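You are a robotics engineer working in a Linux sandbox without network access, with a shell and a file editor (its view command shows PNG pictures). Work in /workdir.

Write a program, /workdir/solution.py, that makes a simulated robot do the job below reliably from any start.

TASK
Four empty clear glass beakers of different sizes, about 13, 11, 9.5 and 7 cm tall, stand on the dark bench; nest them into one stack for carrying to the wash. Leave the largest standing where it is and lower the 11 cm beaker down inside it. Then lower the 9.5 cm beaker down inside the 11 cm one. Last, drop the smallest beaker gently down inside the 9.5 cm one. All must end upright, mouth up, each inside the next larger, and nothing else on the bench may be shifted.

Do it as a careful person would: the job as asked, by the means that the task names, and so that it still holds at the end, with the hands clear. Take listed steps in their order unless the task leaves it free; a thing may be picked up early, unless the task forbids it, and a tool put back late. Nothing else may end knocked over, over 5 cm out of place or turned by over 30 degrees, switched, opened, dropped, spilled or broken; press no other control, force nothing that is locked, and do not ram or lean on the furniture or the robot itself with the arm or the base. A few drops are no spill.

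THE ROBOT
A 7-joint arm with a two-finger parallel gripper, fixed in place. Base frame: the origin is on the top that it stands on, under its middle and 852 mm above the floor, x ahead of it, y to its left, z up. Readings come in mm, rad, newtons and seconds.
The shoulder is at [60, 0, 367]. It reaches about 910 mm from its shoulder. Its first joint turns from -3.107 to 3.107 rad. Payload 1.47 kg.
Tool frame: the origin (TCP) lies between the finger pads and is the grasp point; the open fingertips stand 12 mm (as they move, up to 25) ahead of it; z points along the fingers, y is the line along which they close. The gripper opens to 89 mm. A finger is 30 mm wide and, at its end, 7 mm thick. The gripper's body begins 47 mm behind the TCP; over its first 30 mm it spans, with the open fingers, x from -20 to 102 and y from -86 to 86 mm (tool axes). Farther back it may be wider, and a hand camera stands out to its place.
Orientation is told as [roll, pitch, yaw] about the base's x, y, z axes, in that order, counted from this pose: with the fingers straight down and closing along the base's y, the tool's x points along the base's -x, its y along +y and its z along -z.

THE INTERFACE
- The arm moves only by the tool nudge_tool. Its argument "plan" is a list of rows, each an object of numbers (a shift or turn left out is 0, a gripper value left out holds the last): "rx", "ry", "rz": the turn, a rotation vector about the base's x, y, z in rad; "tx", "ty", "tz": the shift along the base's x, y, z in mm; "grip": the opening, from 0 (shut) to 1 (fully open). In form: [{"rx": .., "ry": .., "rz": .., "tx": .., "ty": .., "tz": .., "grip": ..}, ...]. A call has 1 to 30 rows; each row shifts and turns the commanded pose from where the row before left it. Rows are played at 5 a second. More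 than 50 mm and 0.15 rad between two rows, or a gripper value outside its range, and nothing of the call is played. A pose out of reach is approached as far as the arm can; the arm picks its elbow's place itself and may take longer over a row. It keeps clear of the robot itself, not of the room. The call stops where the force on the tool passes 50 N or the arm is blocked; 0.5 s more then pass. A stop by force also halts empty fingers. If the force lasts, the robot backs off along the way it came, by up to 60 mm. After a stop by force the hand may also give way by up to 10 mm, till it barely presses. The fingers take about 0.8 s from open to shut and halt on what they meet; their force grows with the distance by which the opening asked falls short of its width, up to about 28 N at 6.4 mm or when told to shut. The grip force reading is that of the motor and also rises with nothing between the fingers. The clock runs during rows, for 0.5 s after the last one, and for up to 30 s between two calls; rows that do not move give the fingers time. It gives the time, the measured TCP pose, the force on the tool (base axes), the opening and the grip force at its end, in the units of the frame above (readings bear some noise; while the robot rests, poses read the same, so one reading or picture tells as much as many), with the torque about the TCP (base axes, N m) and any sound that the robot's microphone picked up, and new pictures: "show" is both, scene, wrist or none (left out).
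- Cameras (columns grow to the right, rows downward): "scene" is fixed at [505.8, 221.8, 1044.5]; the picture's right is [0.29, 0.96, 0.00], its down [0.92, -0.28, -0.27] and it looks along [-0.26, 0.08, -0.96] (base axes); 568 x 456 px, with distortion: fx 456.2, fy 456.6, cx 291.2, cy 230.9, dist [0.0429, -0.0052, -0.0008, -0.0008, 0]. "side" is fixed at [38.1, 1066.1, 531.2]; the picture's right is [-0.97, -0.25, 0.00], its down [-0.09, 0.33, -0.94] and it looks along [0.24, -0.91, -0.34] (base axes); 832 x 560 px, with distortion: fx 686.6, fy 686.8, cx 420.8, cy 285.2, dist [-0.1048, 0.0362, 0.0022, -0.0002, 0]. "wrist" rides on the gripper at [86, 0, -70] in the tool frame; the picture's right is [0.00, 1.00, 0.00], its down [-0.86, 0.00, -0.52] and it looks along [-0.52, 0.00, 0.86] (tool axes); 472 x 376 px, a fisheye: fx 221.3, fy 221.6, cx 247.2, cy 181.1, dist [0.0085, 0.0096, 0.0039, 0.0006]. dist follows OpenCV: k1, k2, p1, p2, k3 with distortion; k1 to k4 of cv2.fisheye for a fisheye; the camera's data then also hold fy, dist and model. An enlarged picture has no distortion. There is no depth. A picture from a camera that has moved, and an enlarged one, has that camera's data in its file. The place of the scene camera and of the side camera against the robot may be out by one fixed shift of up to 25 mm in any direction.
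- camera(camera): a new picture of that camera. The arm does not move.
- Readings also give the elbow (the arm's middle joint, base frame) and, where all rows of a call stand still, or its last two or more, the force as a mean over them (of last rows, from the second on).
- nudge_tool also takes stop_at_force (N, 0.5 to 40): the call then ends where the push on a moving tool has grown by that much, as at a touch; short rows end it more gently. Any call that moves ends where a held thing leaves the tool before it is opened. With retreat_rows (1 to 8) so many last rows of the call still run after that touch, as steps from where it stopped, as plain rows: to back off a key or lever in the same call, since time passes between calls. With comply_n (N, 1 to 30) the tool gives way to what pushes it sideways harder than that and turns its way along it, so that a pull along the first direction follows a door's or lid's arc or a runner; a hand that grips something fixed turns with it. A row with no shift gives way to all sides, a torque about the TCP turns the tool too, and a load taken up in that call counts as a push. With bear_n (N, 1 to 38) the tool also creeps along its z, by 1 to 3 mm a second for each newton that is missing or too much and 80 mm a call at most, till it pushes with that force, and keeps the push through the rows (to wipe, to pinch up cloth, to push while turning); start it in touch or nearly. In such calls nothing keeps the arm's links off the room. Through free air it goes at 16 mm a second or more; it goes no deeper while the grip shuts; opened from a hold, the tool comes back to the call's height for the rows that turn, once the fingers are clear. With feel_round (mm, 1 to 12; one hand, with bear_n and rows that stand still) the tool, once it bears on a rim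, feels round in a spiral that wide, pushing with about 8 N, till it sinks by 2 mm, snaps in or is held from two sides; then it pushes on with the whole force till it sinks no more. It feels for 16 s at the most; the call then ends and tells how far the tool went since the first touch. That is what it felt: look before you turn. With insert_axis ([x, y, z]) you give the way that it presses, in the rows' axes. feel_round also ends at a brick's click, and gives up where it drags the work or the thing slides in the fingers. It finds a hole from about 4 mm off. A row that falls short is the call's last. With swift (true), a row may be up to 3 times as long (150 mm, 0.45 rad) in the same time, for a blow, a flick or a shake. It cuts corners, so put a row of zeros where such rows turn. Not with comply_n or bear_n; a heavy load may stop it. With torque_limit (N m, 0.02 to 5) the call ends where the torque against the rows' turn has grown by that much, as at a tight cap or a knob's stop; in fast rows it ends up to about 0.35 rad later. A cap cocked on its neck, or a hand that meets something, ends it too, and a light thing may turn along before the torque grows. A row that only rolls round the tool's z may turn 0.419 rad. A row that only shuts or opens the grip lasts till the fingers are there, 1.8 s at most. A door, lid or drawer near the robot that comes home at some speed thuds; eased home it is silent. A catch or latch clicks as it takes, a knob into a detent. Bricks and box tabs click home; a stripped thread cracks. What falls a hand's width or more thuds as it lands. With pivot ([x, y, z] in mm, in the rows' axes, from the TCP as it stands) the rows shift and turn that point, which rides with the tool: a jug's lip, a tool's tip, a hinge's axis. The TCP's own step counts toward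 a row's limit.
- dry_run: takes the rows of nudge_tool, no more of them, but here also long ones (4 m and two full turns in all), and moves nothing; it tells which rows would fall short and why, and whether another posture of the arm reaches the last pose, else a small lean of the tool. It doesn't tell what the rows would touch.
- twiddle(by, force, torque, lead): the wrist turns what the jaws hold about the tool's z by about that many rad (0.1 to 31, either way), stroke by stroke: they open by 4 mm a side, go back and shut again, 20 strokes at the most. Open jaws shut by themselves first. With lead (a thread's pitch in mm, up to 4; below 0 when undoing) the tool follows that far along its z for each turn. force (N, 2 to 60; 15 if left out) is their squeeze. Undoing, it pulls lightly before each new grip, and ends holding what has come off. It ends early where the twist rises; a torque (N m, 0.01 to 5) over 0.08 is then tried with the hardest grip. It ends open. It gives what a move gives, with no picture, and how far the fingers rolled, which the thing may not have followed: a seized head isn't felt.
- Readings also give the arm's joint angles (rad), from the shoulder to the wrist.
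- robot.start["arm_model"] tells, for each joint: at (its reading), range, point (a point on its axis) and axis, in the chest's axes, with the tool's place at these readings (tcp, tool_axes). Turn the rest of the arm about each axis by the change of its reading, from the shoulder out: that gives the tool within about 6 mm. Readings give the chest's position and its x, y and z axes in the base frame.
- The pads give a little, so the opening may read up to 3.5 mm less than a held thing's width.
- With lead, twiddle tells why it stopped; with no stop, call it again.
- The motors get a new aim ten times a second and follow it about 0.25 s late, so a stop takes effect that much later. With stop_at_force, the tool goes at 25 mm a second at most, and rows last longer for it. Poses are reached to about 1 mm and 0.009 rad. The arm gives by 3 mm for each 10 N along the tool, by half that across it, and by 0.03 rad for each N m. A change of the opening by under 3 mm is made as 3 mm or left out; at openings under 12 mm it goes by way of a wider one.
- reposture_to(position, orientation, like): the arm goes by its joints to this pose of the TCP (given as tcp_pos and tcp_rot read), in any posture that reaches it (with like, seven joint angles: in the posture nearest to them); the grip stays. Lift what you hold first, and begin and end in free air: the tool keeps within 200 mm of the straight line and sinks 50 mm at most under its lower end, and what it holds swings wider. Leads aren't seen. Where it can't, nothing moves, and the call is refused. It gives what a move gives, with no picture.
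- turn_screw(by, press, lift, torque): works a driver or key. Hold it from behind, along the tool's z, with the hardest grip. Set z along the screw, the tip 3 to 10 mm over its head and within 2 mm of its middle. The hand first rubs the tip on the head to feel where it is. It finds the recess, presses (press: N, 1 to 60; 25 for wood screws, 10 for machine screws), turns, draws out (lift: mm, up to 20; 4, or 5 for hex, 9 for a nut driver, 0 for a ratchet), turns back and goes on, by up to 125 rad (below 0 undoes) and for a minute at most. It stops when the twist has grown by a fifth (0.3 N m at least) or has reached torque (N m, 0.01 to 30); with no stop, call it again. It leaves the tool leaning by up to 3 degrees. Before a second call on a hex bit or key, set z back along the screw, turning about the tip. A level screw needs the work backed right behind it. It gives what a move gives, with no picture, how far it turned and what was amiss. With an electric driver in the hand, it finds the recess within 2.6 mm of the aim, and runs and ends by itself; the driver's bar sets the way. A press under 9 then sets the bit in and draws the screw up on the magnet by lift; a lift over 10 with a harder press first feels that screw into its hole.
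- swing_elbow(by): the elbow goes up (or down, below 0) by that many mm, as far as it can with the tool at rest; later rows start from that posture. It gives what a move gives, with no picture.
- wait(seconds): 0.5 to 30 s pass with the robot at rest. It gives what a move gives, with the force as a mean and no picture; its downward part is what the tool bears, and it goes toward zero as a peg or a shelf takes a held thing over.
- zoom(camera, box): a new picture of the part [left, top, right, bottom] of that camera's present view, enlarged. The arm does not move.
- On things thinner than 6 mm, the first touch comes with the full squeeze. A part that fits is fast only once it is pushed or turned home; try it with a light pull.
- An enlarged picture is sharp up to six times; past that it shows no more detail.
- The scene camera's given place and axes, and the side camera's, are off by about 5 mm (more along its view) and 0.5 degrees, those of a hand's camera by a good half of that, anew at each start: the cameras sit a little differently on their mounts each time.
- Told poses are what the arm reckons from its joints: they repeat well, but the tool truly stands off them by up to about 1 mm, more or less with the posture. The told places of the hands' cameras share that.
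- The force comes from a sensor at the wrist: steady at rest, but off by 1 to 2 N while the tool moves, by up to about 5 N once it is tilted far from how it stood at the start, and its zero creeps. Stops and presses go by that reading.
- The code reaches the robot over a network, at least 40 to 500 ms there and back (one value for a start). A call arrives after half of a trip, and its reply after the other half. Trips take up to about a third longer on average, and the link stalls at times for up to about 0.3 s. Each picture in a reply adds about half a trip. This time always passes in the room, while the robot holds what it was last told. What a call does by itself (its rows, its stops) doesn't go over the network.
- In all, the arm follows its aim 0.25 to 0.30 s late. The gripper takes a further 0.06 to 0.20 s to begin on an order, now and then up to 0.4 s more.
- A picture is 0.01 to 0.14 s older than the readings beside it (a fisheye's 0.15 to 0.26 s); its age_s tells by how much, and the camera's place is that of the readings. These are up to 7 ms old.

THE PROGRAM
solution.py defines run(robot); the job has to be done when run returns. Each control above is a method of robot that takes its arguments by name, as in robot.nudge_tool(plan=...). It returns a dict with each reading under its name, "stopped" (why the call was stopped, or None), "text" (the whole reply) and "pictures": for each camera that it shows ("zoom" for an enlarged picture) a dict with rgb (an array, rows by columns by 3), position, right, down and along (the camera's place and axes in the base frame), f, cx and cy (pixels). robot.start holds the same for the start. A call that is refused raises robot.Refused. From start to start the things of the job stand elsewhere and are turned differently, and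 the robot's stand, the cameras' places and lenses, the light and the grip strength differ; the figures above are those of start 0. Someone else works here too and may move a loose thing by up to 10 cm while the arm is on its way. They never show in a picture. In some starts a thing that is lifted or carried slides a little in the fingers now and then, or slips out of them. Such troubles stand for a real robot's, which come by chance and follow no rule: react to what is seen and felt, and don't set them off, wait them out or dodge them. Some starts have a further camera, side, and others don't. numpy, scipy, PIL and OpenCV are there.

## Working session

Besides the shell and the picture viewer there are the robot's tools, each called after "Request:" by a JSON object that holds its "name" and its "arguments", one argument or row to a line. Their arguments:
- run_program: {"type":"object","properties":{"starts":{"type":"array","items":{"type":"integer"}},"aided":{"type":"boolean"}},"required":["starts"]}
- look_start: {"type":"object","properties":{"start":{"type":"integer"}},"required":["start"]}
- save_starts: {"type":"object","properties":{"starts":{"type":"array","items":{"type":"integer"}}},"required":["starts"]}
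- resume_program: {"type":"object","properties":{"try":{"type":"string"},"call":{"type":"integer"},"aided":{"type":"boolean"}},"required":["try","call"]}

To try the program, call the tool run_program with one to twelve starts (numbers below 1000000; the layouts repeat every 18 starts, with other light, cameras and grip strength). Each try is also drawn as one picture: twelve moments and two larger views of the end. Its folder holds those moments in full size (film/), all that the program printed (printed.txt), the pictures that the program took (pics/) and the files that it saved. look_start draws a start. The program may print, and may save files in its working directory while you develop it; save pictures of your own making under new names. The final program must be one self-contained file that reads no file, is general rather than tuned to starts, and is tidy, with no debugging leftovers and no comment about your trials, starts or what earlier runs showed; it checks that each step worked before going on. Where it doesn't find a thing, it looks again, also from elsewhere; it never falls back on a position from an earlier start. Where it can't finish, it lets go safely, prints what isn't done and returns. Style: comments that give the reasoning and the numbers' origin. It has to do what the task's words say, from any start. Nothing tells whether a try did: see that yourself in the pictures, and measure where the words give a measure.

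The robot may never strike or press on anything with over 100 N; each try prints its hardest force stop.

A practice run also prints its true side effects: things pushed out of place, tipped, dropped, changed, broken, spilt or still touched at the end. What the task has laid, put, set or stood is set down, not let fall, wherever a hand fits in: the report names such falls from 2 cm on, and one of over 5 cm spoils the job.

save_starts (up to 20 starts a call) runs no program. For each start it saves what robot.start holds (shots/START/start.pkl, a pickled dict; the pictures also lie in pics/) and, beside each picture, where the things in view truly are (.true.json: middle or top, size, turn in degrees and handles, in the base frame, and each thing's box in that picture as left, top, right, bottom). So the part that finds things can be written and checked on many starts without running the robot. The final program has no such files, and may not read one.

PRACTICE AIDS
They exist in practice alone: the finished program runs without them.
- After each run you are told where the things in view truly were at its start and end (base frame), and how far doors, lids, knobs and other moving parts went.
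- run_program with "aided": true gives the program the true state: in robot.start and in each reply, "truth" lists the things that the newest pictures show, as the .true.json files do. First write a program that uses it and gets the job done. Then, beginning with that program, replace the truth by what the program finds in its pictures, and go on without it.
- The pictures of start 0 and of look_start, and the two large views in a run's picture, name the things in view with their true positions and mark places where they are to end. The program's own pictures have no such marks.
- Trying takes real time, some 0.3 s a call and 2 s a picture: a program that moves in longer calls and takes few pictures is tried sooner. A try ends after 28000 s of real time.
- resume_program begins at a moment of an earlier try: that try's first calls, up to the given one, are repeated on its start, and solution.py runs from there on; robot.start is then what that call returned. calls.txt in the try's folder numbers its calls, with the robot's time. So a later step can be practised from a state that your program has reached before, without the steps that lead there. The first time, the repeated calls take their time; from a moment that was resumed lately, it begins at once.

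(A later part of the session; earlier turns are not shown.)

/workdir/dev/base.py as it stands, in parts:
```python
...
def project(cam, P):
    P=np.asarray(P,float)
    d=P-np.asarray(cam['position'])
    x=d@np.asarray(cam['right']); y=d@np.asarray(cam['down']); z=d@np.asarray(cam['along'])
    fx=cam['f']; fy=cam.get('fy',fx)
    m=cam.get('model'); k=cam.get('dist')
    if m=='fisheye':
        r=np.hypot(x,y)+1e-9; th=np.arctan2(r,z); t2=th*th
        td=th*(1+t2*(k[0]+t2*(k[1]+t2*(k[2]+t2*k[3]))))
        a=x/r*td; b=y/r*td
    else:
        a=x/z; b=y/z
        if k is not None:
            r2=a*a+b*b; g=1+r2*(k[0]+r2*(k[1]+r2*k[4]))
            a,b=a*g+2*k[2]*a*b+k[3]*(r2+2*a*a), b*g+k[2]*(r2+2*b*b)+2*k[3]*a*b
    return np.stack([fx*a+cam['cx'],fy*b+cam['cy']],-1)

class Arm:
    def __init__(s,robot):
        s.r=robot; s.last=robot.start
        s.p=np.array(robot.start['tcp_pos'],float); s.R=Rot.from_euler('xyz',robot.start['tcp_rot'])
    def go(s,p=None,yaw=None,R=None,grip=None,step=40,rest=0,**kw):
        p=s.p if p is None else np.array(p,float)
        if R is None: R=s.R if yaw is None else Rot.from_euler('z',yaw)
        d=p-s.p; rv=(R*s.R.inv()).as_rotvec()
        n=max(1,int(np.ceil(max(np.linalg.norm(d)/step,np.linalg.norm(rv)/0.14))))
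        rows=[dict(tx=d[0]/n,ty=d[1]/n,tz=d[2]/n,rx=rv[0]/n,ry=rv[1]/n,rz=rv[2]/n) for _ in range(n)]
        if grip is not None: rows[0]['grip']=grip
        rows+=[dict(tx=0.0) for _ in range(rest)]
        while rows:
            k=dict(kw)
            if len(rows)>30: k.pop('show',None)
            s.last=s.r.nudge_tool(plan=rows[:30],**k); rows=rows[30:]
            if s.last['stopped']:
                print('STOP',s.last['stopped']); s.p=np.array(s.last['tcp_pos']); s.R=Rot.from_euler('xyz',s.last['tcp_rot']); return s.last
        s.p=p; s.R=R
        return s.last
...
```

```bash
cd /workdir && cat > dev/truth.py <<'EOF'
import json,glob,numpy as np
def from_things(things,B=None):
    B={} if B is None else B
    for t in things:
        if 'beaker' not in t['name']: continue
        if 'centre' in t:
            k={127:0,111:1,95:2,70:3}[int(round(t['size'][2]))]
            B[k]=np.array([*t['centre'][:2],t['foot_top_z'][0],t['yaw'],t['tilt']])
    for t in things:
        if 'beaker' in t['name'] and 'top' in t:
            k={66:0,57:1,48:2}[int(t['size'][0])]
            if k not in B: B[k]=np.array([*t['top'][:2],t['top'][2]-4,t['yaw'],0])
    return B
def start_truth(i):
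    th=[]
    for f in glob.glob(f'/workdir/shots/{i}/pics/*.true.json'): th+=json.load(open(f))['things']
    return from_things(th)
EOF
cat > dev/p1.py <<'EOF'
import sys,time; sys.path.insert(0,'/workdir/dev')
from base import *; from truth import *
from scipy import ndimage as ndi
SZ=[(127,47),(111,41),(95,35),(70,26.5)]
def field(rgb,s0=0.7,s1=1.0):
    g=np.log(rgb.astype(np.float32).mean(2)+10)
    g=cv2.GaussianBlur(g,(0,0),s0)
    gx=cv2.Scharr(g,-1,1,0); gy=cv2.Scharr(g,-1,0,1)
    e=gx*gx+gy*gy
    n=np.median(e[e>0])*2
    T=np.dstack([gx*gx-gy*gy,2*gx*gy,e])
    T=cv2.GaussianBlur(T/np.sqrt(e+n)[...,None],(0,0),s1)
    return T[...,:2]/(T[...,2:]+np.sqrt(n)*0.7)
def score(cam,F,C,z0,k):
    h,R=SZ[k]; r=R-2.2
    d=C-cam['position'][:2]; D=np.linalg.norm(d,axis=1); b=np.arctan2(d[:,1],d[:,0])
    def ev(P,t):
        u=project(cam,P); v=project(cam,P+t)-u
        u=u.astype(np.float32)
        f=cv2.remap(F,u[...,0],u[...,1],cv2.INTER_LINEAR)
        L=np.hypot(v[...,0],v[...,1])+1e-9
        return -(f[...,0]*(v[...,0]**2-v[...,1]**2)+f[...,1]*2*v[...,0]*v[...,1])/L**2, L
    def ring(rad,z,n):
        a=np.arange(n)*2*np.pi/n
        P=np.stack([C[:,:1]+rad*np.cos(a),C[:,1:]+rad*np.sin(a),np.full((len(C),n),z)],-1)
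        return ev(P,np.stack([-np.sin(a),np.cos(a),0*a],-1))
    s1,L1=ring(R-1,z0+h-1.5,32); s2,L2=ring(r-1,z0+2,24)
    al=np.arccos(np.clip(r/D,0,1)); a=b[:,None]+np.pi+al[:,None]*np.repeat([1,-1],8)
    P=np.stack([C[:,:1]+r*np.cos(a),C[:,1:]+r*np.sin(a),0*a+z0+np.tile(np.linspace(8,h-10,8),2)],-1)
    s3,L3=ev(P,np.array([0,0,1.])); L3=L3*(D>r)[:,None]
    w1=L1*2*np.pi*R/32; w2=L2*2*np.pi*r/24*0.7; w3=L3*h/8
    W=w1.sum(1)+w2.sum(1)+w3.sum(1)
    return ((s1*w1).sum(1)+(s2*w2).sum(1)+(s3*w3).sum(1))/W
def search(cam,step=3,z0=-5):
    F=field(cam['rgb'])
    X,Y=np.meshgrid(np.arange(-50,950,step),np.arange(-800,800,step)); C=np.stack([X,Y],-1).astype(float)
    P=np.dstack([C,0*X+40]); u=project(cam,P); H,W=F.shape[:2]; rr=np.hypot(X-60,Y)
    ok=(u[...,0]>0)&(u[...,0]<W)&(u[...,1]>0)&(u[...,1]<H)&((P-cam['position'])@cam['along']>50)&(rr<860)&(rr>170)
    S=np.zeros((4,)+X.shape); c=C[ok]
    for k in range(4): S[k][ok]=np.concatenate([score(cam,F,c[i:i+2000],z0,k) for i in range(0,len(c),2000)])
    M=S.max(0); pk=np.argwhere((M==ndi.maximum_filter(M,21))&(M>0.1))
    return sorted([(M[i,j],S[:,i,j].argmax(),C[i,j]) for i,j in pk],key=lambda t:-t[0])
if __name__=='__main__':
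  for i in map(int,sys.argv[1:]):
    s=pickle.load(open(f'/workdir/shots/{i}/start.pkl','rb')); B=start_truth(i)
    for c,cam in s['pictures'].items():
        t=time.time(); pk=search(cam)[:7]; o=[]
        for sc,k,p in pk:
            j=min(B,key=lambda j:np.linalg.norm(B[j][:2]-p)); d=np.linalg.norm(B[j][:2]-p)
            o.append(f"{sc:.2f}"+(f"[{k}{'=' if j==k else '!'}{d:2.0f}]" if d<45 else ' --- '+' '))
        print(i,c[:4],*o,f'{time.time()-t:.0f}s',flush=True)
EOF
export OMP_NUM_THREADS=1; python3 dev/p1.py 0 1 2 3 4 5 > /tmp/o1 & python3 dev/p1.py 6 8 10 14 15 17 > /tmp/o2; wait; cat /tmp/o1 /tmp/o2
```

```text
0 scen 0.62[0= 7] 0.59[2= 9] 0.52[3= 9] 0.44 ---   0.44[1= 6] 0.43 ---   0.40 ---   2s
0 wris 0.62[2= 1] 0.55[0= 5] 0.49 ---   0.49 ---   0.47 ---   0.46[3= 7] 0.46 ---   2s
0 side 0.59 ---   0.58 ---   0.58[2=14] 0.56[0=18] 0.55 ---   0.55[1=15] 0.55 ---   2s
1 scen 0.50[0= 9] 0.50[1=11] 0.48[3= 7] 0.36 ---   0.34 ---   0.34[2=10] 0.31 ---   1s
1 wris 0.55[2= 2] 0.48[3= 4] 0.48[1= 1] 0.47[0= 4] 0.44 ---   0.44 ---   0.39 ---   2s
1 side 0.55[0=18] 0.54[1=22] 0.53[2=24] 0.53[3=15] 0.36 ---   0.35 ---   0.33 ---   3s
2 scen 0.69[0=17] 0.57[2=17] 0.54[3=17] 0.43 ---   0.42 ---   0.41[1=13] 0.41 ---   2s
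2 wris 0.37 ---   0.36 ---   0.35 ---   0.34 ---   0.32[2! 3] 0.31[0= 2] 0.29 ---   2s
2 side 0.54 ---   0.52 ---   0.50 ---   0.49 ---   0.48 ---   0.48 ---   0.47 ---   2s
3 scen 0.62[3=11] 0.51[0=12] 0.48[2=17] 0.47[1=16] 0.42 ---   0.37 ---   0.36 ---   1s
3 wris 0.50[3= 8] 0.48 ---   0.47[2= 5] 0.46 ---   0.45[0= 5] 0.42 ---   0.40 ---   2s
3 side 0.62[0=14] 0.58[1=13] 0.56[3=14] 0.51[2=13] 0.49 ---   0.44 ---   0.43 ---   3s
4 scen 0.75[0= 2] 0.70[2= 4] 0.62[1= 3] 0.60[3= 1] 0.37 ---   0.34 ---   0.32 ---   1s
4 wris 0.37 ---   0.35 ---   0.35[0= 2] 0.31[2!12] 0.30 ---   0.30[3= 8] 0.30 ---   2s
4 side 0.58[2=20] 0.55[0=23] 0.52[1=20] 0.51 ---   0.42[3=23] 0.42 ---   0.41 ---   2s
5 scen 0.48[0=21] 0.38 ---   0.37[1=19] 0.37 ---   0.35[3=16] 0.35 ---   0.35 ---   2s
5 wris 0.58[0= 6] 0.55 ---   0.49[2= 8] 0.49 ---   0.49 ---   0.46 ---   0.46[1= 7] 2s
5 side 0.63[0= 9] 0.61[2= 7] 0.60 ---   0.60[1= 9] 0.57 ---   0.54 ---   0.53 ---   2s
6 scen 0.60[0=17] 0.48[3=13] 0.45 ---   0.45[2=16] 0.43 ---   0.40 ---   0.40 ---   2s
6 wris 0.57[0= 4] 0.52 ---   0.49 ---   0.46[2= 8] 0.46 ---   0.45 ---   0.44 ---   3s
6 side 0.67[2=36] 0.62[1=28] 0.58[0=39] 0.53[3=33] 0.50 ---   0.49 ---   0.48 ---   2s
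8 scen 0.59[2= 9] 0.56[3=10] 0.50[1=11] 0.44 ---   0.41 ---   0.37 ---   0.37[0=10] 2s
8 wris 0.60[0= 2] 0.60[1= 5] 0.55[3= 5] 0.50 ---   0.44 ---   0.40 ---   0.37 ---   2s
8 side 0.61[1=18] 0.57[0=20] 0.51[2=23] 0.48[3=21] 0.47 ---   0.42 ---   0.40 ---   2s
10 scen 0.62[0= 9] 0.54[2= 6] 0.52[1= 7] 0.51[3=11] 0.40 ---   0.40 ---   0.40 ---   2s
10 wris 0.55[2= 3] 0.51 ---   0.50 ---   0.49 ---   0.47 ---   0.44 ---   0.44 ---   2s
10 side 0.61 ---   0.57 ---   0.52 ---   0.51 ---   0.51 ---   0.50 ---   0.50 ---   2s
14 scen 0.61[0=15] 0.51 ---   0.47 ---   0.45[2=17] 0.45 ---   0.43 ---   0.42[3=21] 2s
14 wris 0.59[0= 4] 0.48 ---   0.48 ---   0.48 ---   0.48 ---   0.47[2= 1] 0.44 ---   2s
14 side 0.57[0=25] 0.53[2=22] 0.52 ---   0.52[1=19] 0.52[3=19] 0.51 ---   0.50 ---   3s
15 scen 0.71[0= 2] 0.51[3= 8] 0.43[2= 9] 0.40[1= 8] 0.34 ---   0.30 ---   0.28 ---   1s
15 wris 0.56[0= 8] 0.47 ---   0.41 ---   0.40 ---   0.40 ---   0.39[2= 7] 0.38[1= 6] 2s
15 side 0.58[1= 4] 0.55[0=19] 0.55[2= 4] 0.49[3=14] 0.48 ---   0.46 ---   0.44[1!31] 2s
17 scen 0.64[0= 7] 0.54[1= 6] 0.54[3= 9] 0.53[2= 5] 0.39 ---   0.39 ---   0.36 ---   2s
17 wris 0.55[1=14] 0.51[2=23] 0.46[0=10] 0.45[3=26] 0.37 ---   0.29 ---   0.28 ---   2s
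17 side 0.64[1=29] 0.58[0=43] 0.52[2=37] 0.48 ---   0.45 ---   0.44 ---   0.43 ---   2s
```

```bash
cd /workdir && cat dev/base.py > solution.py; cat >> solution.py <<'EOF'
def tr(r,h):
    return [(t['centre'],t['tilt'],t['foot_top_z']) for t in r['truth'] if 'centre' in t and t.get('size',[0,0,0])[2]==h]
def run(robot):
    a=Arm(robot); z0=-6
    a.go([500,-200,260],np.pi/2); a.go(None,np.pi)
    print(robot.dry_run(plan=[dict(tx=400),dict(tx=-400),dict(tx=-300,ty=100,tz=-160)]))
    for x,y,h,dep,w0,w in [(434,-182,111,29,28,52),(378,67,70,18,0,25),(733,-178,95,24,15,41)]:
      for deg in (0,8,15,22):
        p=np.radians(deg); R=Rot.from_euler('xyz',[0,p,np.pi]); ax=R.apply([0,0,-1])
        tip={111:22,95:23,70:24.5}[h]
        mid=np.array([x,y,z0+h-dep/4]); G=mid+ax*(dep*0.75-tip)
        a.go([x,y,200],R=R,grip=w0/89); a.go(G-ax*(dep+10))
        r=a.go(G,step=8,stop_at_force=3)
        r=a.go(grip=w/89,rest=3); f1=(r['width'],r.get('mean force'))
        r=a.go(G+[0,0,15],step=4,rest=5,show='wrist'); t1=tr(r,h)
        rows=[dict(tz=s*35) for s in (1,0,-1,0)*2]+[dict(ty=s*20) for s in (1,0,-1,0)]+[dict(tx=-s*20) for s in (1,0,-1,0)]
        t2=None
        if t1[0][2][0]>z0+5:
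            r=robot.nudge_tool(plan=rows,show='wrist'); t2=tr(r,h); 
            if r['stopped']: print(r['stopped']); a.p=np.array(r['tcp_pos'])
        print(h,deg,(x,y),f1,t1,t2)
        r=a.go(G,step=4,stop_at_force=3)
        a.go(grip=w0/89,rest=3)
        r=a.go(G-ax*(dep+10),show='wrist'); x,y=tr(r,h)[0][0][:2]
        a.go([x,y,200])
EOF
```

```text
(no output)
```

Request:
{"name": "run_program", "arguments": {
  "starts": [8],
  "aided": true
}}

```text
start 8: the program ran to its end; ended at 230 s after 123 calls; force stops 0; side effects: none; picture: runs/006_start8/film.png
truly, at the start (base frame, mm): glass beaker middle [434.0, -182.0, 49.0], turned -176.0 degrees; beaker top [273.0, -150.0, -2.0], turned -126.0 degrees; dirty glass beaker middle [733.0, -178.0, 41.0], turned 136.0 degrees; beaker top [434.0, -182.0, -2.0], turned -176.0 degrees; glass beaker middle [378.0, 67.0, 29.0], turned 154.0 degrees; dirty beaker top [733.0, -178.0, -2.0], turned 136.0 degrees; glass beaker middle [273.0, -150.0, 57.0], turned -126.0 degrees
truly, at the end (base frame, mm): glass beaker middle [434.0, -177.0, 49.0], turned -177.0 degrees; beaker top [273.0, -150.0, -2.0], turned -126.0 degrees; dirty glass beaker middle [730.0, -179.0, 41.0], turned 145.0 degrees; beaker top [434.0, -177.0, -2.0], turned -177.0 degrees; glass beaker middle [375.0, 69.0, 29.0], turned 146.0 degrees; dirty beaker top [730.0, -179.0, -2.0], turned 145.0 degrees; sixth assay bench cabinet top drawer middle [669.0, -68.0, -209.0], slid to 0.0 (shut 0.0, open 430.0)
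truly, parts that move: sixth assay bench cabinet top drawer slides from 0 (shut) to 430 (open) mm: 0 at the start, 0 to 0 on the way, 0 at the end; stapler arm turns from 0 (shut) to 9 (open) degrees: -0 at the start, -0 to -0 on the way, -0 at the end
ty glass beaker', 'centre': [733.0, -178.0, 41.0], 'size': [74.0, 70.0, 95.0], 'yaw': 136.0, 'tilt': 0, 'foot_top_z': [-6.0, 89.0]}, {'name': 'beaker', 'top': [434.0, -182.0, -2.0], 'size': [57.0, 57.0], 'yaw': -176.0}, {'name': 'glass beaker', 'centre': [378.0, 67.0, 29.0], 'size': [56.0, 53.0, 70.0], 'yaw': 154.0, 'tilt': 0, 'foot_top_z': [-6.0, 64.0]}, {'name': 'dirty beaker', 'top': [733.0, -178.0, -2.0], 'size': [48.0, 48.0], 'yaw': 136.0}, {'name': 'glass beaker', 'centre': [273.0, -150.0, 57.0], 'size': [98.0, 94.0, 127.0], 'yaw': -126.0, 'tilt': 0, 'foot_top_z': [-6.0, 121.0]}], 'pictures': {}}
111 0 (434, -182) (47.9, [-0.13, -0.18, -0.07]) [([434.0, -181.0, 64.0], 0, [8.0, 119.0])] [([434.0, -182.0, 64.0], 0, [8.0, 120.0])]
111 8 (434.0, -181.0) (48.3, [-0.29, -0.11, 0.03]) [([434.0, -180.0, 64.0], 0, [9.0, 120.0])] [([434.0, -180.0, 64.0], 0, [8.0, 120.0])]
111 15 (434.0, -180.0) (48.3, [-0.06, -0.04, 0.02]) [([434.0, -179.0, 64.0], 0, [9.0, 120.0])] [([434.0, -179.0, 64.0], 0, [9.0, 120.0])]
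111 22 (434.0, -179.0) (48.3, [0.28, -0.15, 0.33]) [([434.0, -178.0, 64.0], 0, [8.0, 120.0])] [([434.0, -177.0, 64.0], 0, [8.0, 120.0])]
70 0 (378, 67) (23.9, [-0.11, -0.05, 0.59]) [([378.0, 68.0, 44.0], 0, [9.0, 79.0])] [([377.0, 68.0, 44.0], 0, [9.0, 79.0])]
70 8 (378.0, 68.0) (24.3, [0.28, 0.0, 0.32]) [([378.0, 68.0, 43.0], 1, [8.0, 79.0])] [([378.0, 68.0, 44.0], 1, [8.0, 79.0])]
70 15 (377.0, 68.0) (23.9, [0.27, 0.06, 1.15]) [([376.0, 68.0, 43.0], 1, [7.0, 78.0])] [([376.0, 69.0, 42.0], 1, [6.0, 78.0])]
STOP stopped in row 4: the force on the tool changed by as much as was asked; the commanded pose now lies on the row's line, as far along as the tool got
70 22 (376.0, 69.0) (23.9, [0.85, 0.2, 2.17]) [([375.0, 69.0, 43.0], 1, [7.0, 79.0])] [([375.0, 69.0, 43.0], 1, [7.0, 79.0])]
95 0 (733, -178) (38.8, [-0.1, 0.07, -0.29]) [([733.0, -178.0, 56.0], 0, [8.0, 104.0])] [([733.0, -178.0, 56.0], 0, [8.0, 104.0])]
95 8 (733.0, -179.0) (38.8, [0.01, 0.1, -0.4]) [([732.0, -180.0, 57.0], 0, [9.0, 104.0])] [([732.0, -180.0, 56.0], 0, [8.0, 103.0])]
95 15 (732.0, -180.0) (38.8, [0.34, 0.44, 0.71]) [([731.0, -181.0, 57.0], 0, [9.0, 105.0])] [([730.0, -182.0, 57.0], 0, [9.0, 105.0])]
95 22 (731.0, -182.0) (38.0, [0.59, 0.44, 0.89]) [([730.0, -183.0, 54.0], 1, [5.0, 102.0])] [([730.0, -179.0, 43.0], 4, [-8.0, 94.0])]
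STOP stopped in row 2: the force on the tool changed by as much as was asked; the commanded pose now lies on the row's line, as far along as the tool got
```

```bash
cd /workdir && cat $(ls -d runs/* | tail -1)/printed.txt | cut -c1-900 | head -8
```

```text
{'stopped': None, 'text': 'would fall short: row 1, 2, 3 (row 1: the arm is stretched; short by 160.0 mm and 0.0 rad; another posture of the arm reaches the last pose)', 'would fall short': 'row 1, 2, 3 (row 1: the arm is stretched; short by 160.0 mm and 0.0 rad; another posture of the arm reaches the last pose)', 'truth': [{'name': 'glass beaker', 'centre': [434.0, -182.0, 49.0], 'size': [86.0, 82.0, 111.0], 'yaw': -176.0, 'tilt': 0, 'foot_top_z': [-6.0, 105.0]}, {'name': 'beaker', 'top': [273.0, -150.0, -2.0], 'size': [66.0, 66.0], 'yaw': -126.0}, {'name': 'dirty glass beaker', 'centre': [733.0, -178.0, 41.0], 'size': [74.0, 70.0, 95.0], 'yaw': 136.0, 'tilt': 0, 'foot_top_z': [-6.0, 89.0]}, {'name': 'beaker', 'top': [434.0, -182.0, -2.0], 'size': [57.0, 57.0], 'yaw': -176.0}, {'name': 'glass beaker', 'centre': [378.0, 67.0, 29.0], 'size': [56.0, 53.0, 70.0], 'yaw': 154.0, 'tilt': 0, 'f
111 0 (434, -182) (47.9, [-0.13, -0.18, -0.07]) [([434.0, -181.0, 64.0], 0, [8.0, 119.0])] [([434.0, -182.0, 64.0], 0, [8.0, 120.0])]
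111 8 (434.0, -181.0) (48.3, [-0.29, -0.11, 0.03]) [([434.0, -180.0, 64.0], 0, [9.0, 120.0])] [([434.0, -180.0, 64.0], 0, [8.0, 120.0])]
111 15 (434.0, -180.0) (48.3, [-0.06, -0.04, 0.02]) [([434.0, -179.0, 64.0], 0, [9.0, 120.0])] [([434.0, -179.0, 64.0], 0, [9.0, 120.0])]
111 22 (434.0, -179.0) (48.3, [0.28, -0.15, 0.33]) [([434.0, -178.0, 64.0], 0, [8.0, 120.0])] [([434.0, -177.0, 64.0], 0, [8.0, 120.0])]
70 0 (378, 67) (23.9, [-0.11, -0.05, 0.59]) [([378.0, 68.0, 44.0], 0, [9.0, 79.0])] [([377.0, 68.0, 44.0], 0, [9.0, 79.0])]
70 8 (378.0, 68.0) (24.3, [0.28, 0.0, 0.32]) [([378.0, 68.0, 43.0], 1, [8.0, 79.0])] [([378.0, 68.0, 44.0], 1, [8.0, 79.0])]
70 15 (377.0, 68.0) (23.9, [0.27, 0.06, 1.15]) [([376.0, 68.0, 43.0], 1, [7.0, 78.0])] [([376.0, 69.0, 42.0], 1, [6.0, 78.0])]
```

```bash
cd /workdir && python3 - <<'EOF'
b=open('dev/base.py').read()
b=b[:b.index('class Arm')]
open('dev/collect.py','w').write(b+'''
SZ=[(127,47),(111,41),(95,35),(70,26.5)]
SH=np.array([60,0,367.])
def az(p): return np.arctan2(p[1],p[0]-60)
def rot(yaw,lean): return Rot.from_euler('xyz',[0,lean,yaw])
def reach(p,yaw,lean):
    z=rot(yaw,lean).apply([0,0,-1]); f=np.asarray(p)-247*z
    u=f-SH; u[2]=0; u-=z*(u@z); u/=np.linalg.norm(u)
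    return np.linalg.norm(f-76*u-SH)
class Arm:
    def __init__(s,robot): s.r=robot; s.last=robot.start
    @property
    def p(s): return np.array(s.last['tcp_pos'])
    @property
    def rpy(s):
        e=np.array(s.last['tcp_rot']); g=az(s.p)+np.pi-s.last['joint angles'][6]
        e[2]+=2*np.pi*np.round((g-e[2])/2/np.pi); return e
    def go(s,p=None,yaw=None,lean=None,grip=None,step=30,rest=0,**kw):
        p0,e0=s.p,s.rpy
        p=p0 if p is None else np.array(p,float)
        e=e0 if yaw is None else np.array([0,lean,yaw])
        n=max(1,int(np.ceil(max(np.linalg.norm(p-p0)/step,np.linalg.norm(e-e0)/0.13))))
        t=np.linspace(0,1,n+1)[:,None]
        P=p0+t*(p-p0); R=Rot.from_euler('xyz',e0+t*(e-e0))
        rows=[dict(zip(['tx','ty','tz','rx','ry','rz'],map(float,[*d,*r]))) for d,r in zip(np.diff(P,axis=0),(R[1:]*R[:-1].inv()).as_rotvec())]
        if grip is not None: rows[0]['grip']=grip/89
        rows+=[dict(tx=0.0) for _ in range(rest)]
        while rows:
            s.last=s.r.nudge_tool(plan=rows[:30],**kw); rows=rows[30:]
            if s.last['stopped']:
                if 'as was asked' not in s.last['stopped']: print('STOP',s.last['stopped'],s.last['tcp_pos'],s.last['clock'],s.last['text'][-300:])
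                return s.last
        if np.linalg.norm(s.p-p)>3.5: print('SHORT',p.round(),s.p,s.last['text'][-200:])
        return s.last
def run(robot):
    a=Arm(robot); out=[]; B={}; things={}
    def note(r):
        old={k:v.copy() for k,v in B.items()}
        for t in r['truth']:
            things[t['name']+str(np.round(np.array(t.get('centre',[0]))/50))]=t
            if 'beaker' in t['name'] and 'top' in t and t['size'][0]==66: B[0]=np.array([*t['top'][:2],t['top'][2]-4,t['yaw'],0])
        for t in r['truth']:
            if 'beaker' in t['name'] and 'centre' in t:
                B[{127:0,111:1,95:2,70:3}[int(t['size'][2])]]=np.array([*t['centre'][:2],t['foot_top_z'][0],t['yaw'],t['tilt']])
        for k in old:
            if k!=held[0] and np.linalg.norm(old[k][:2]-B[k][:2])>4: print('MOVED',k,old[k],B[k],'tcp',a.p,a.last['clock'])
    held=[None]
    def keep(tag,r):
        note(r)
        for c,p in r['pictures'].items():
            out.append(dict(p,tag=tag,cam=c,B={k:v.copy() for k,v in B.items()},tcp=a.p,rpy=a.rpy,width=a.last['width'],joints=a.last['joint angles'],elbow=a.last['elbow']))
    keep('start',robot.start)
    W=dict(robot.start['pictures']['wrist'])
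    R0=Rot.from_euler('xyz',a.rpy).inv(); mount={k:R0.apply(W[k]-(a.p if k=='position' else 0)) for k in ['position','right','down','along']}
    def zoom(tag,k,c,margin=18):
        R=Rot.from_euler('xyz',a.rpy); cam=dict(W,**{k:R.apply(v) for k,v in mount.items()}); cam['position']=cam['position']+a.p
        h,r=SZ[k]; t=np.linspace(0,6.28,24); r+=margin
        P=np.concatenate([np.stack([c[0]+r*np.cos(t),c[1]+r*np.sin(t),0*t+c[2]+z],-1) for z in (0,h)]); u=project(cam,P)
        lo=np.maximum(u.min(0),[60,0]); hi=np.minimum(u.max(0),[435,330])
        keep(tag,robot.zoom(camera='wrist',box=[int(v) for v in (*lo,*hi)]))
    for c in ('scene','side'):
        if c in robot.start['pictures']:
            h,w=robot.start['pictures'][c]['rgb'].shape[:2]
            for x in (0,.42):
                for y in (0,.42): keep('tile_'+c,robot.zoom(camera=c,box=[int(x*w),int(y*h),int((x+.58)*w),int((y+.58)*h)]))
    rng=np.random.default_rng()
    def choose(groups):
        q0=a.last['joint angles'][6]
        for lean in np.radians(np.arange(0,30,2)):
            ys=[]
            for pts in groups:
                ok=[q for q in np.arange(-2.4,2.41,0.3) if all(150<reach(p,az(pts[0])+np.pi-q,lean)<635 for p in pts)]
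                def cost(q):
                    y=az(pts[0])+np.pi-q; cam=pts[0][:2]-85*np.array([np.cos(y),np.sin(y)]); c=abs(q-q0)
                    if pts[0][2]<95 and np.linalg.norm(pts[0][:2]-B[0][:2])>20: c+=max(0,90-np.linalg.norm(cam-B[0][:2]))
                    return c+abs(q-0.5)*1.2
                if ok: ys.append(az(pts[0])+np.pi-min(ok,key=cost))
            if len(ys)==len(groups): return ys,lean
    def hover(k,noise,z):
        c=B[k][:3]+[*rng.normal(0,noise,2),0]; top=c+[0,0,SZ[k][0]]
        p=np.array([*c[:2],z]); r=np.hypot(p[0]-60,p[1])
        (y,),l=choose([[p]])
        if a.p[2]>300:
            p1=p.copy(); p1[:2]=SH[:2]+(p[:2]-SH[:2])*min(1,600/r); p1[2]=max(340,a.p[2]-60)
            a.go(p1,y,0)
        a.go(p,y,l,rest=2,grip=89)
        return c
    for k in range(4):
        c=hover(k,10,245); keep(f'hover{k}',robot.camera(camera='wrist')); zoom(f'hoverz{k}',k,B[k][:3],40)
    k=min(range(3),key=lambda k:abs(np.hypot(B[k][0]-60,B[k][1])-500))
    for q,l,d in [(-1.8,0.3,70),(-0.6,-0.25,110),(0.6,0.3,110),(1.8,-0.25,70)]:
        c=B[k][:3]; y=az(c)+np.pi-q; z=rot(y,l).apply([0,0,-1]); p=c+[0,0,SZ[k][0]]-z*(d+127-SZ[k][0])
        if reach(p,y,l)>635: l=0; p=c+[0,0,127+d]
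        a.go(p,y,l,rest=2); zoom(f'cal{k}',k,c)
    for k,dep,tip,w0,w1 in [(1,29,22,28,53),(2,24,23,16,41),(3,18,24.5,3,25)]:
      for attempt in range(2):
        hover(0,2,185); zoom('tgt',0,B[0][:3])
        a.go(a.p*[1,1,0]+[0,0,190]); hover(k,2,165); zoom(f'src{k}',k,B[k][:3]); keep('x',robot.camera(camera='wrist'))
        if B[k][4]>10: print('TIPPED',k,B[k]); break
        h=SZ[k][0]; c=B[k][:3].copy(); T=B[0][:3].copy(); up=np.array([0,0,145.])
        (y0,y1),l=choose([[c+[0,0,h],c+[0,0,h]+up],[T+[0,0,105],T+[0,0,h]+up]])
        def G(c,y): return c+[0,0,h-dep/4]+rot(y,l).apply([0,0,-1])*(0.75*dep-tip)
        ax=rot(y0,l).apply([0,0,-1]); pre=G(c,y0)-ax*(dep+14)
        a.go([*pre[:2],165],y0,l,grip=w0); a.go(pre,y0,l); r=a.go(pre,y0,l,rest=5); f0=r['mean force'][2]
        r=a.go(G(c,y0),y0,l,step=4,stop_at_force=3)
        if r['stopped']: print('insert stop',k,a.p-G(c,y0))
        r=a.go(grip=w1,rest=3); w=r['width']; held[0]=k
        r=a.go(G(c,y0)+up,y0,l,step=20,rest=5); f1=r.get('mean force',[0,0,9])[2]; zoom(f'held{k}',k,c+up); b1=B[k].copy()
        r=a.go(G(T,y1)+up,y1,l,step=25); r=a.go(G(T,y1)+up,y1,l,rest=5); f2=r.get('mean force',[0,0,9])[2]; zoom(f'over{k}',k,T+up,30); keep(f'overw{k}',robot.camera(camera='wrist'))
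        print(k,'lean',round(np.degrees(l)),'w',w,'wt',round(f0-f1,2),round(f0-f2,2),'lift',(b1[:3]-c-up).round(),b1[4],'over',(B[k][:3]-B[0][:3]-up).round(),B[k][4])
        if B[k][2]<100: print('LOST',k,B[k]); held[0]=None; keep('lost',robot.camera(camera='scene')); continue
        T=B[0][:3].copy(); p=a.p; p[:2]+=T[:2]-B[k][:2]; a.go(p)
        p[2]=G(T,y1)[2]; r=a.go(p,step=5,stop_at_force=3); zoom(f'down{k}',0,T)
        print('   down tcp above bench',round(a.p[2]-T[2],1),'foot',B[k][2]-T[2],'elbow',r['elbow'])
        r=a.go(grip=w0,rest=3); a.go(a.p-rot(y1,l).apply([0,0,-1])*50,step=10); a.go([*a.p[:2],185],rest=2); zoom('after',0,T); held[0]=None
        break
    hover(0,2,185); zoom('tgt',0,B[0][:3])
    print('END',[(B[k][:3]-B[0][:3]).tolist() for k in (1,2,3)])
    pickle.dump((out,things),open('out.pkl','wb'))
''')
EOF
cp dev/collect.py solution.py
```

```text
(no output)
```

Request:
{"name": "run_program", "arguments": {
  "starts": [0,4,15],
  "aided": true
}}

```text
start 0: the program ran to its end; ended at 145 s after 103 calls; force stops 0; side effects: none; picture: runs/007_start0/film.png
truly, at the start (base frame, mm): glass beaker middle [440.0, 356.0, 53.0], turned -153.0 degrees; beaker top [258.0, 157.0, 2.0], turned -27.0 degrees; dirty glass beaker middle [117.0, 297.0, 45.0], turned -122.0 degrees; beaker top [440.0, 356.0, 2.0], turned -153.0 degrees; glass beaker middle [594.0, 300.0, 33.0], turned 141.0 degrees; dirty beaker top [117.0, 297.0, 2.0], turned -122.0 degrees
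truly, at the end (base frame, mm): glass beaker middle [258.0, 158.0, 57.0], turned -158.0 degrees; beaker top [258.0, 157.0, 2.0], turned -27.0 degrees; dirty glass beaker middle [257.0, 158.0, 53.0], turned -162.0 degrees; beaker top [258.0, 158.0, 6.0], turned -158.0 degrees; glass beaker middle [257.0, 160.0, 45.0], turned 149.0 degrees; dirty beaker top [257.0, 158.0, 10.0], turned -162.0 degrees; glass beaker middle [258.0, 157.0, 61.0], turned -27.0 degrees; ring binder middle [418.0, -117.0, 157.0], turned -137.0 degrees; ring binder middle [356.0, -174.0, 157.0], turned -137.0 degrees; pen middle [515.0, 0.0, 3.0], turned -47.0 degrees; ring binder middle [293.0, -232.0, 157.0], turned -137.0 degrees; sixth assay bench cabinet top drawer middle [212.0, 181.0, -205.0], slid to 0.0 (shut 0.0, open 430.0); safety goggles middle [667.0, 100.0, 35.0], turned -137.0 degrees; ring binder middle [231.0, -290.0, 157.0], turned -137.0 degrees
truly, parts that move: stapler arm turns from 0 (shut) to 9 (open) degrees: -0 at the start, -0 to -0 on the way, -0 at the end; sixth assay bench cabinet top drawer slides from 0 (shut) to 430 (open) mm: 0 at the start, 0 to 0 on the way, 0 at the end
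1 lean 0 w 46.2 wt 1.35 1.74 lift [1. 0. 1.] 1.0 over [1. 0. 1.] 0.0
   down tcp above bench 106.6 foot 4.0 elbow [73.9, 8.9, 663.9]
2 lean 0 w 39.2 wt 0.6 0.44 lift [ 1.  0. -1.] 0.0 over [ 0.  0. -1.] 0.0
   down tcp above bench 102.4 foot 8.0 elbow [80.1, 14.1, 664.1]
3 lean 0 w 24.1 wt 0.46 0.49 lift [-1.  0.  0.] 0.0 over [ 0. -1.  0.] 1.0
   down tcp above bench 96.5 foot 18.0 elbow [89.0, 23.0, 661.8]
END [[0.0, 1.0, 4.0], [-1.0, 1.0, 8.0], [-1.0, 3.0, 12.0]]

start 4: the program crashed; ended at 160 s after 98 calls; force stops 0; side effects: none; picture: runs/007_start4/film.png
truly, at the start (base frame, mm): glass beaker middle [514.0, 450.0, 46.0], turned -74.0 degrees; beaker top [411.0, 297.0, -6.0], turned 38.0 degrees; dirty glass beaker middle [161.0, 329.0, 38.0], turned -156.0 degrees; beaker top [514.0, 450.0, -6.0], turned -74.0 degrees; glass beaker middle [746.0, 417.0, 25.0], turned -178.0 degrees; dirty beaker top [161.0, 329.0, -6.0], turned -156.0 degrees; ring binder middle [421.0, -154.0, 149.0], turned -138.0 degrees; ring binder middle [358.0, -211.0, 149.0], turned -138.0 degrees; pen middle [520.0, -39.0, -5.0], turned -48.0 degrees; safety goggles middle [675.0, 58.0, 28.0], turned -138.0 degrees; ring binder middle [294.0, -267.0, 149.0], turned -138.0 degrees; glass beaker middle [411.0, 297.0, 54.0], turned 38.0 degrees
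truly, at the end (base frame, mm): glass beaker middle [411.0, 298.0, 50.0], turned -79.0 degrees; beaker top [411.0, 298.0, -6.0], turned 38.0 degrees; dirty glass beaker middle [411.0, 297.0, 46.0], turned 172.0 degrees; beaker top [411.0, 298.0, -2.0], turned -79.0 degrees; glass beaker middle [828.0, 425.0, 16.0], turned -79.0 degrees; dirty beaker top [411.0, 297.0, 2.0], turned 172.0 degrees; glass beaker middle [411.0, 298.0, 54.0], turned 38.0 degrees; safety goggles middle [675.0, 58.0, 28.0], turned -138.0 degrees; rubber stamp middle [693.0, 518.0, 29.0], turned -138.0 degrees; pen middle [520.0, -39.0, -5.0], turned -48.0 degrees; batch card middle [600.0, 593.0, -9.0], turned -138.0 degrees; ring binder middle [421.0, -154.0, 149.0], turned -138.0 degrees
truly, parts that move: stapler arm turns from 0 (shut) to 9 (open) degrees: -0 at the start, -0 to -0 on the way, -0 at the end; gel imager power switch turns from -10 (shut) to 10 (open) degrees: 10 at the start, 10 to 10 on the way, 10 at the end; sixth assay bench cabinet top drawer slides from 0 (shut) to 430 (open) mm: 0 at the start, 0 to 0 on the way, 0 at the end
1 lean 0 w 47.7 wt 1.4 1.52 lift [0. 0. 0.] 1.0 over [1. 0. 0.] 0.0
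   down tcp above bench 107.0 foot 4.0 elbow [179.1, 110.0, 617.1]
2 lean 0 w 38.0 wt 0.72 0.67 lift [ 0. -1.  1.] 1.0 over [0. 0. 2.] 0.0
   down tcp above bench 101.2 foot 8.0 elbow [184.8, 110.2, 613.9]
3 lean 28 w 23.5 wt -0.17 -0.33 lift [  81.    8. -153.] 89.0 over [ 417.  127. -154.] 89.0
LOST 3 [828. 425. -19. -79.  89.]
Traceback (most recent call last):
  File "solution.py", line 118, in run
    a.go(a.p*[1,1,0]+[0,0,190]); hover(k,2,165); zoom(f'src{k}',k,B[k][:3]); keep('x',robot.camera(camera='wrist'))
                                 ~~~~~^^^^^^^^^
  File "solution.py", line 102, in hover
    (y,),l=choose([[p]])
    ^^^^^^
TypeError: cannot unpack non-iterable NoneType object

start 15: the program ran to its end; ended at 170 s after 103 calls; force stops 0; side effects: none; picture: runs/007_start15/film.png
truly, at the start (base frame, mm): glass beaker middle [455.0, 504.0, 53.0], turned -145.0 degrees; beaker top [256.0, 123.0, 1.0], turned 121.0 degrees; dirty glass beaker middle [317.0, 571.0, 44.0], turned 141.0 degrees; beaker top [455.0, 504.0, 1.0], turned -145.0 degrees; glass beaker middle [518.0, 231.0, 32.0], turned 61.0 degrees; dirty beaker top [317.0, 571.0, 1.0], turned 141.0 degrees
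truly, at the end (base frame, mm): glass beaker middle [256.0, 123.0, 57.0], turned -165.0 degrees; beaker top [256.0, 123.0, 1.0], turned 122.0 degrees; dirty glass beaker middle [255.0, 122.0, 52.0], turned 107.0 degrees; beaker top [256.0, 123.0, 5.0], turned -165.0 degrees; glass beaker middle [257.0, 126.0, 44.0], turned 69.0 degrees; dirty beaker top [255.0, 122.0, 9.0], turned 107.0 degrees; glass beaker middle [256.0, 123.0, 61.0], turned 122.0 degrees; ring binder middle [402.0, -110.0, 156.0], turned -134.0 degrees; ring binder middle [343.0, -171.0, 156.0], turned -134.0 degrees; pen middle [491.0, 12.0, 2.0], turned -44.0 degrees; ring binder middle [284.0, -233.0, 156.0], turned -134.0 degrees; safety goggles middle [638.0, 121.0, 34.0], turned -134.0 degrees; sixth assay bench cabinet top drawer middle [178.0, 174.0, -206.0], slid to 0.0 (shut 0.0, open 430.0); ring binder middle [226.0, -294.0, 156.0], turned -134.0 degrees
truly, parts that move: stapler arm turns from 0 (shut) to 9 (open) degrees: -0 at the start, -0 to -0 on the way, -0 at the end; sixth assay bench cabinet top drawer slides from 0 (shut) to 430 (open) mm: 0 at the start, 0 to 0 on the way, 0 at the end
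1 lean 0 w 47.6 wt 1.22 1.33 lift [ 0.  0. -2.] 1.0 over [0. 0. 0.] 1.0
   down tcp above bench 108.1 foot 4.0 elbow [64.9, -16.1, 664.1]
2 lean 0 w 39.2 wt 0.85 1.16 lift [0. 0. 1.] 0.0 over [0. 0. 1.] 0.0
   down tcp above bench 102.9 foot 10.0 elbow [73.0, -9.9, 663.9]
3 lean 0 w 23.7 wt 0.11 0.47 lift [0. 0. 0.] 0.0 over [ 0. -1.  1.] 0.0
   down tcp above bench 96.5 foot 20.0 elbow [82.0, 2.0, 664.2]
END [[0.0, 0.0, 4.0], [-1.0, -1.0, 8.0], [1.0, 3.0, 12.0]]
```

View /workdir/runs/007_start4/film.png

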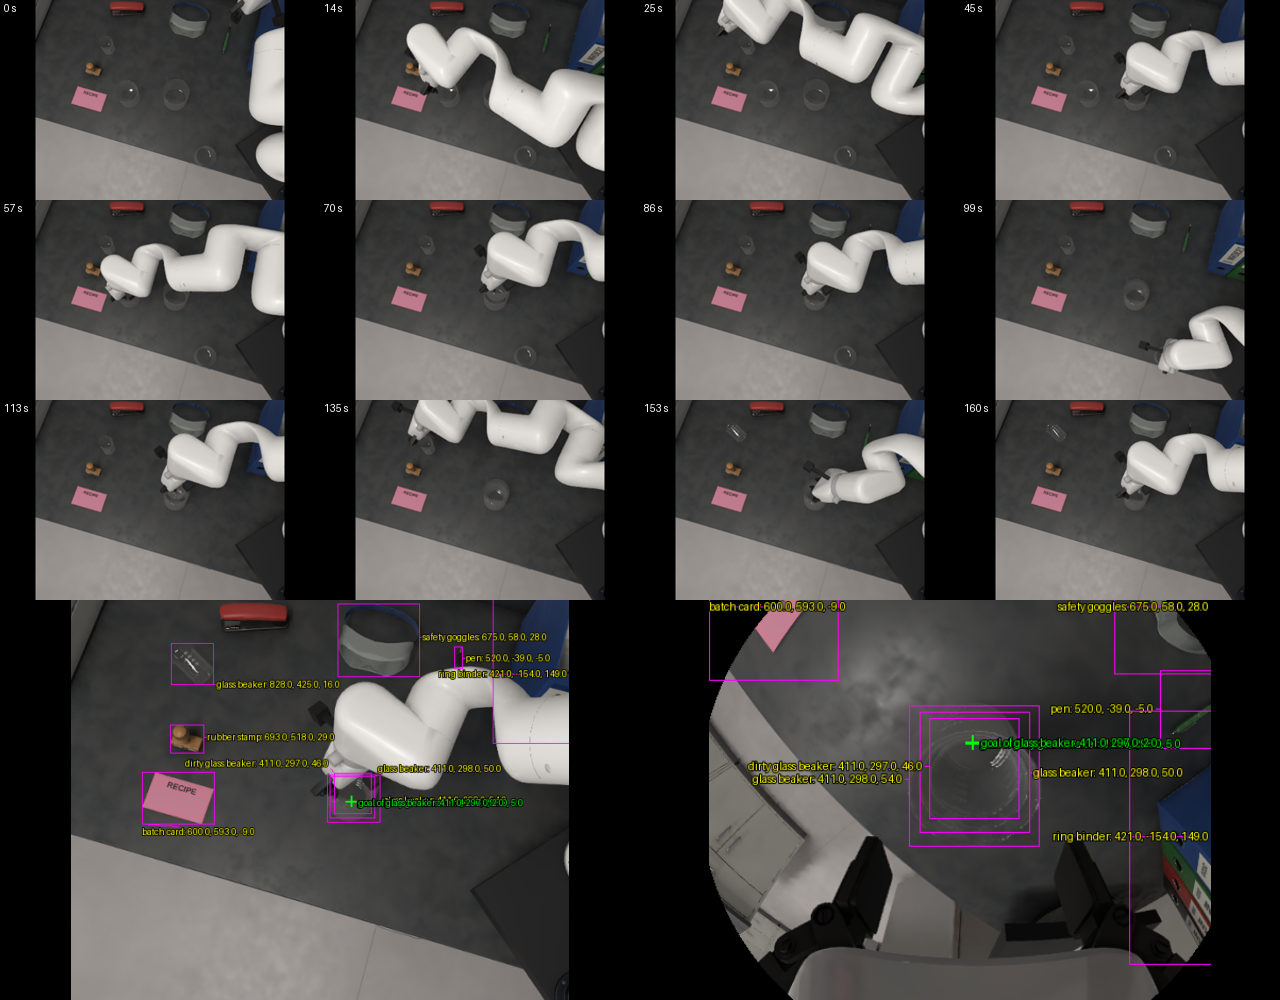

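```bash
cd /workdir; tail -18 runs/007_start4/calls.txt | tr '\n' ';'; ls runs/007_start4/pics/*.png | tail -6; ls runs/007_start4/film; python3 -c "
import glob,cv2,numpy as np
fs=sorted(glob.glob('runs/007_start4/pics/*.png'))[-6:]
def f(n):
    a=np.clip(cv2.imread(n)*1.6,0,255).astype(np.uint8); s=420/max(a.shape[:2]); a=cv2.resize(a,None,fx=s,fy=s); b=np.zeros((420,420,3),np.uint8); b[:a.shape[0],:a.shape[1]]=a; return b
cv2.imwrite('/tmp/a.png',np.hstack([f(fs[i]) for i in (0,1,2,5)]))"
```

```text
81 134.0 s nudge_tool;82 134.2 s zoom;83 134.6 s camera;84 136.2 s nudge_tool;85 138.4 s nudge_tool;86 141.2 s nudge_tool;87 143.6 s nudge_tool;88 145.8 s nudge_tool;89 149.2 s nudge_tool;90 149.4 s zoom;91 153.3 s nudge_tool;92 155.3 s nudge_tool;93 155.6 s zoom;94 155.9 s camera;95 156.2 s camera;96 158.6 s nudge_tool;97 158.8 s zoom;98 159.9 s nudge_tool;runs/007_start4/pics/102_wrist.png
runs/007_start4/pics/111_zoom.png
runs/007_start4/pics/115_zoom.png
runs/007_start4/pics/116_wrist.png
runs/007_start4/pics/117_scene.png
runs/007_start4/pics/119_zoom.png
00_0s.png
01_14s.png
02_25s.png
03_45s.png
04_57s.png
05_70s.png
06_86s.png
07_99s.png
08_113s.png
09_135s.png
10_153s.png
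11_160s.png
```

View /tmp/a.png

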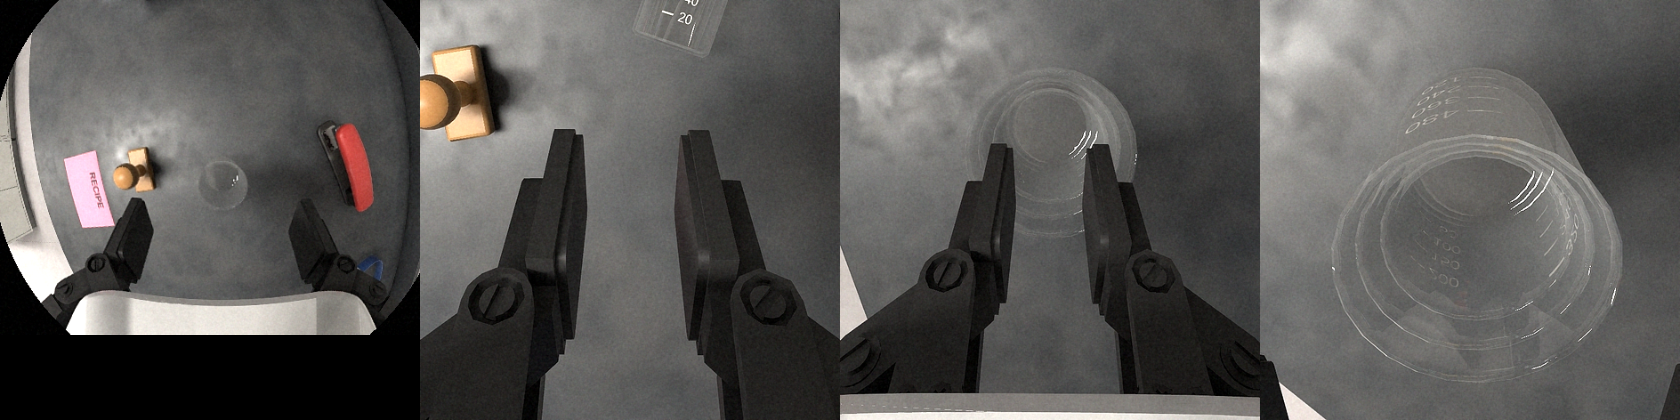

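```bash
cd /workdir && python3 - <<'EOF'
s=open('dev/collect.py').read()
s=s.replace("def run(robot):\n    a=Arm(robot); out=[]; B={}; things={}","def run(robot):\n    out=[]; things={}\n    try: run2(robot,out,things)\n    finally: pickle.dump((out,things),open('out.pkl','wb'))\ndef run2(robot,out,things):\n    a=Arm(robot); B={}")
s=s.replace("    pickle.dump((out,things),open('out.pkl','wb'))\n","")
s=s.replace("        def G(c,y)","        if l>0.33: print('FAR',k); break\n        def G(c,y)")
open('dev/collect.py','w').write(s)
EOF
grep -n "pickle" dev/collect.py; cp dev/collect.py solution.py
```

```text
1:import numpy as np, cv2, pickle, json
58:    finally: pickle.dump((out,things),open('out.pkl','wb'))
```

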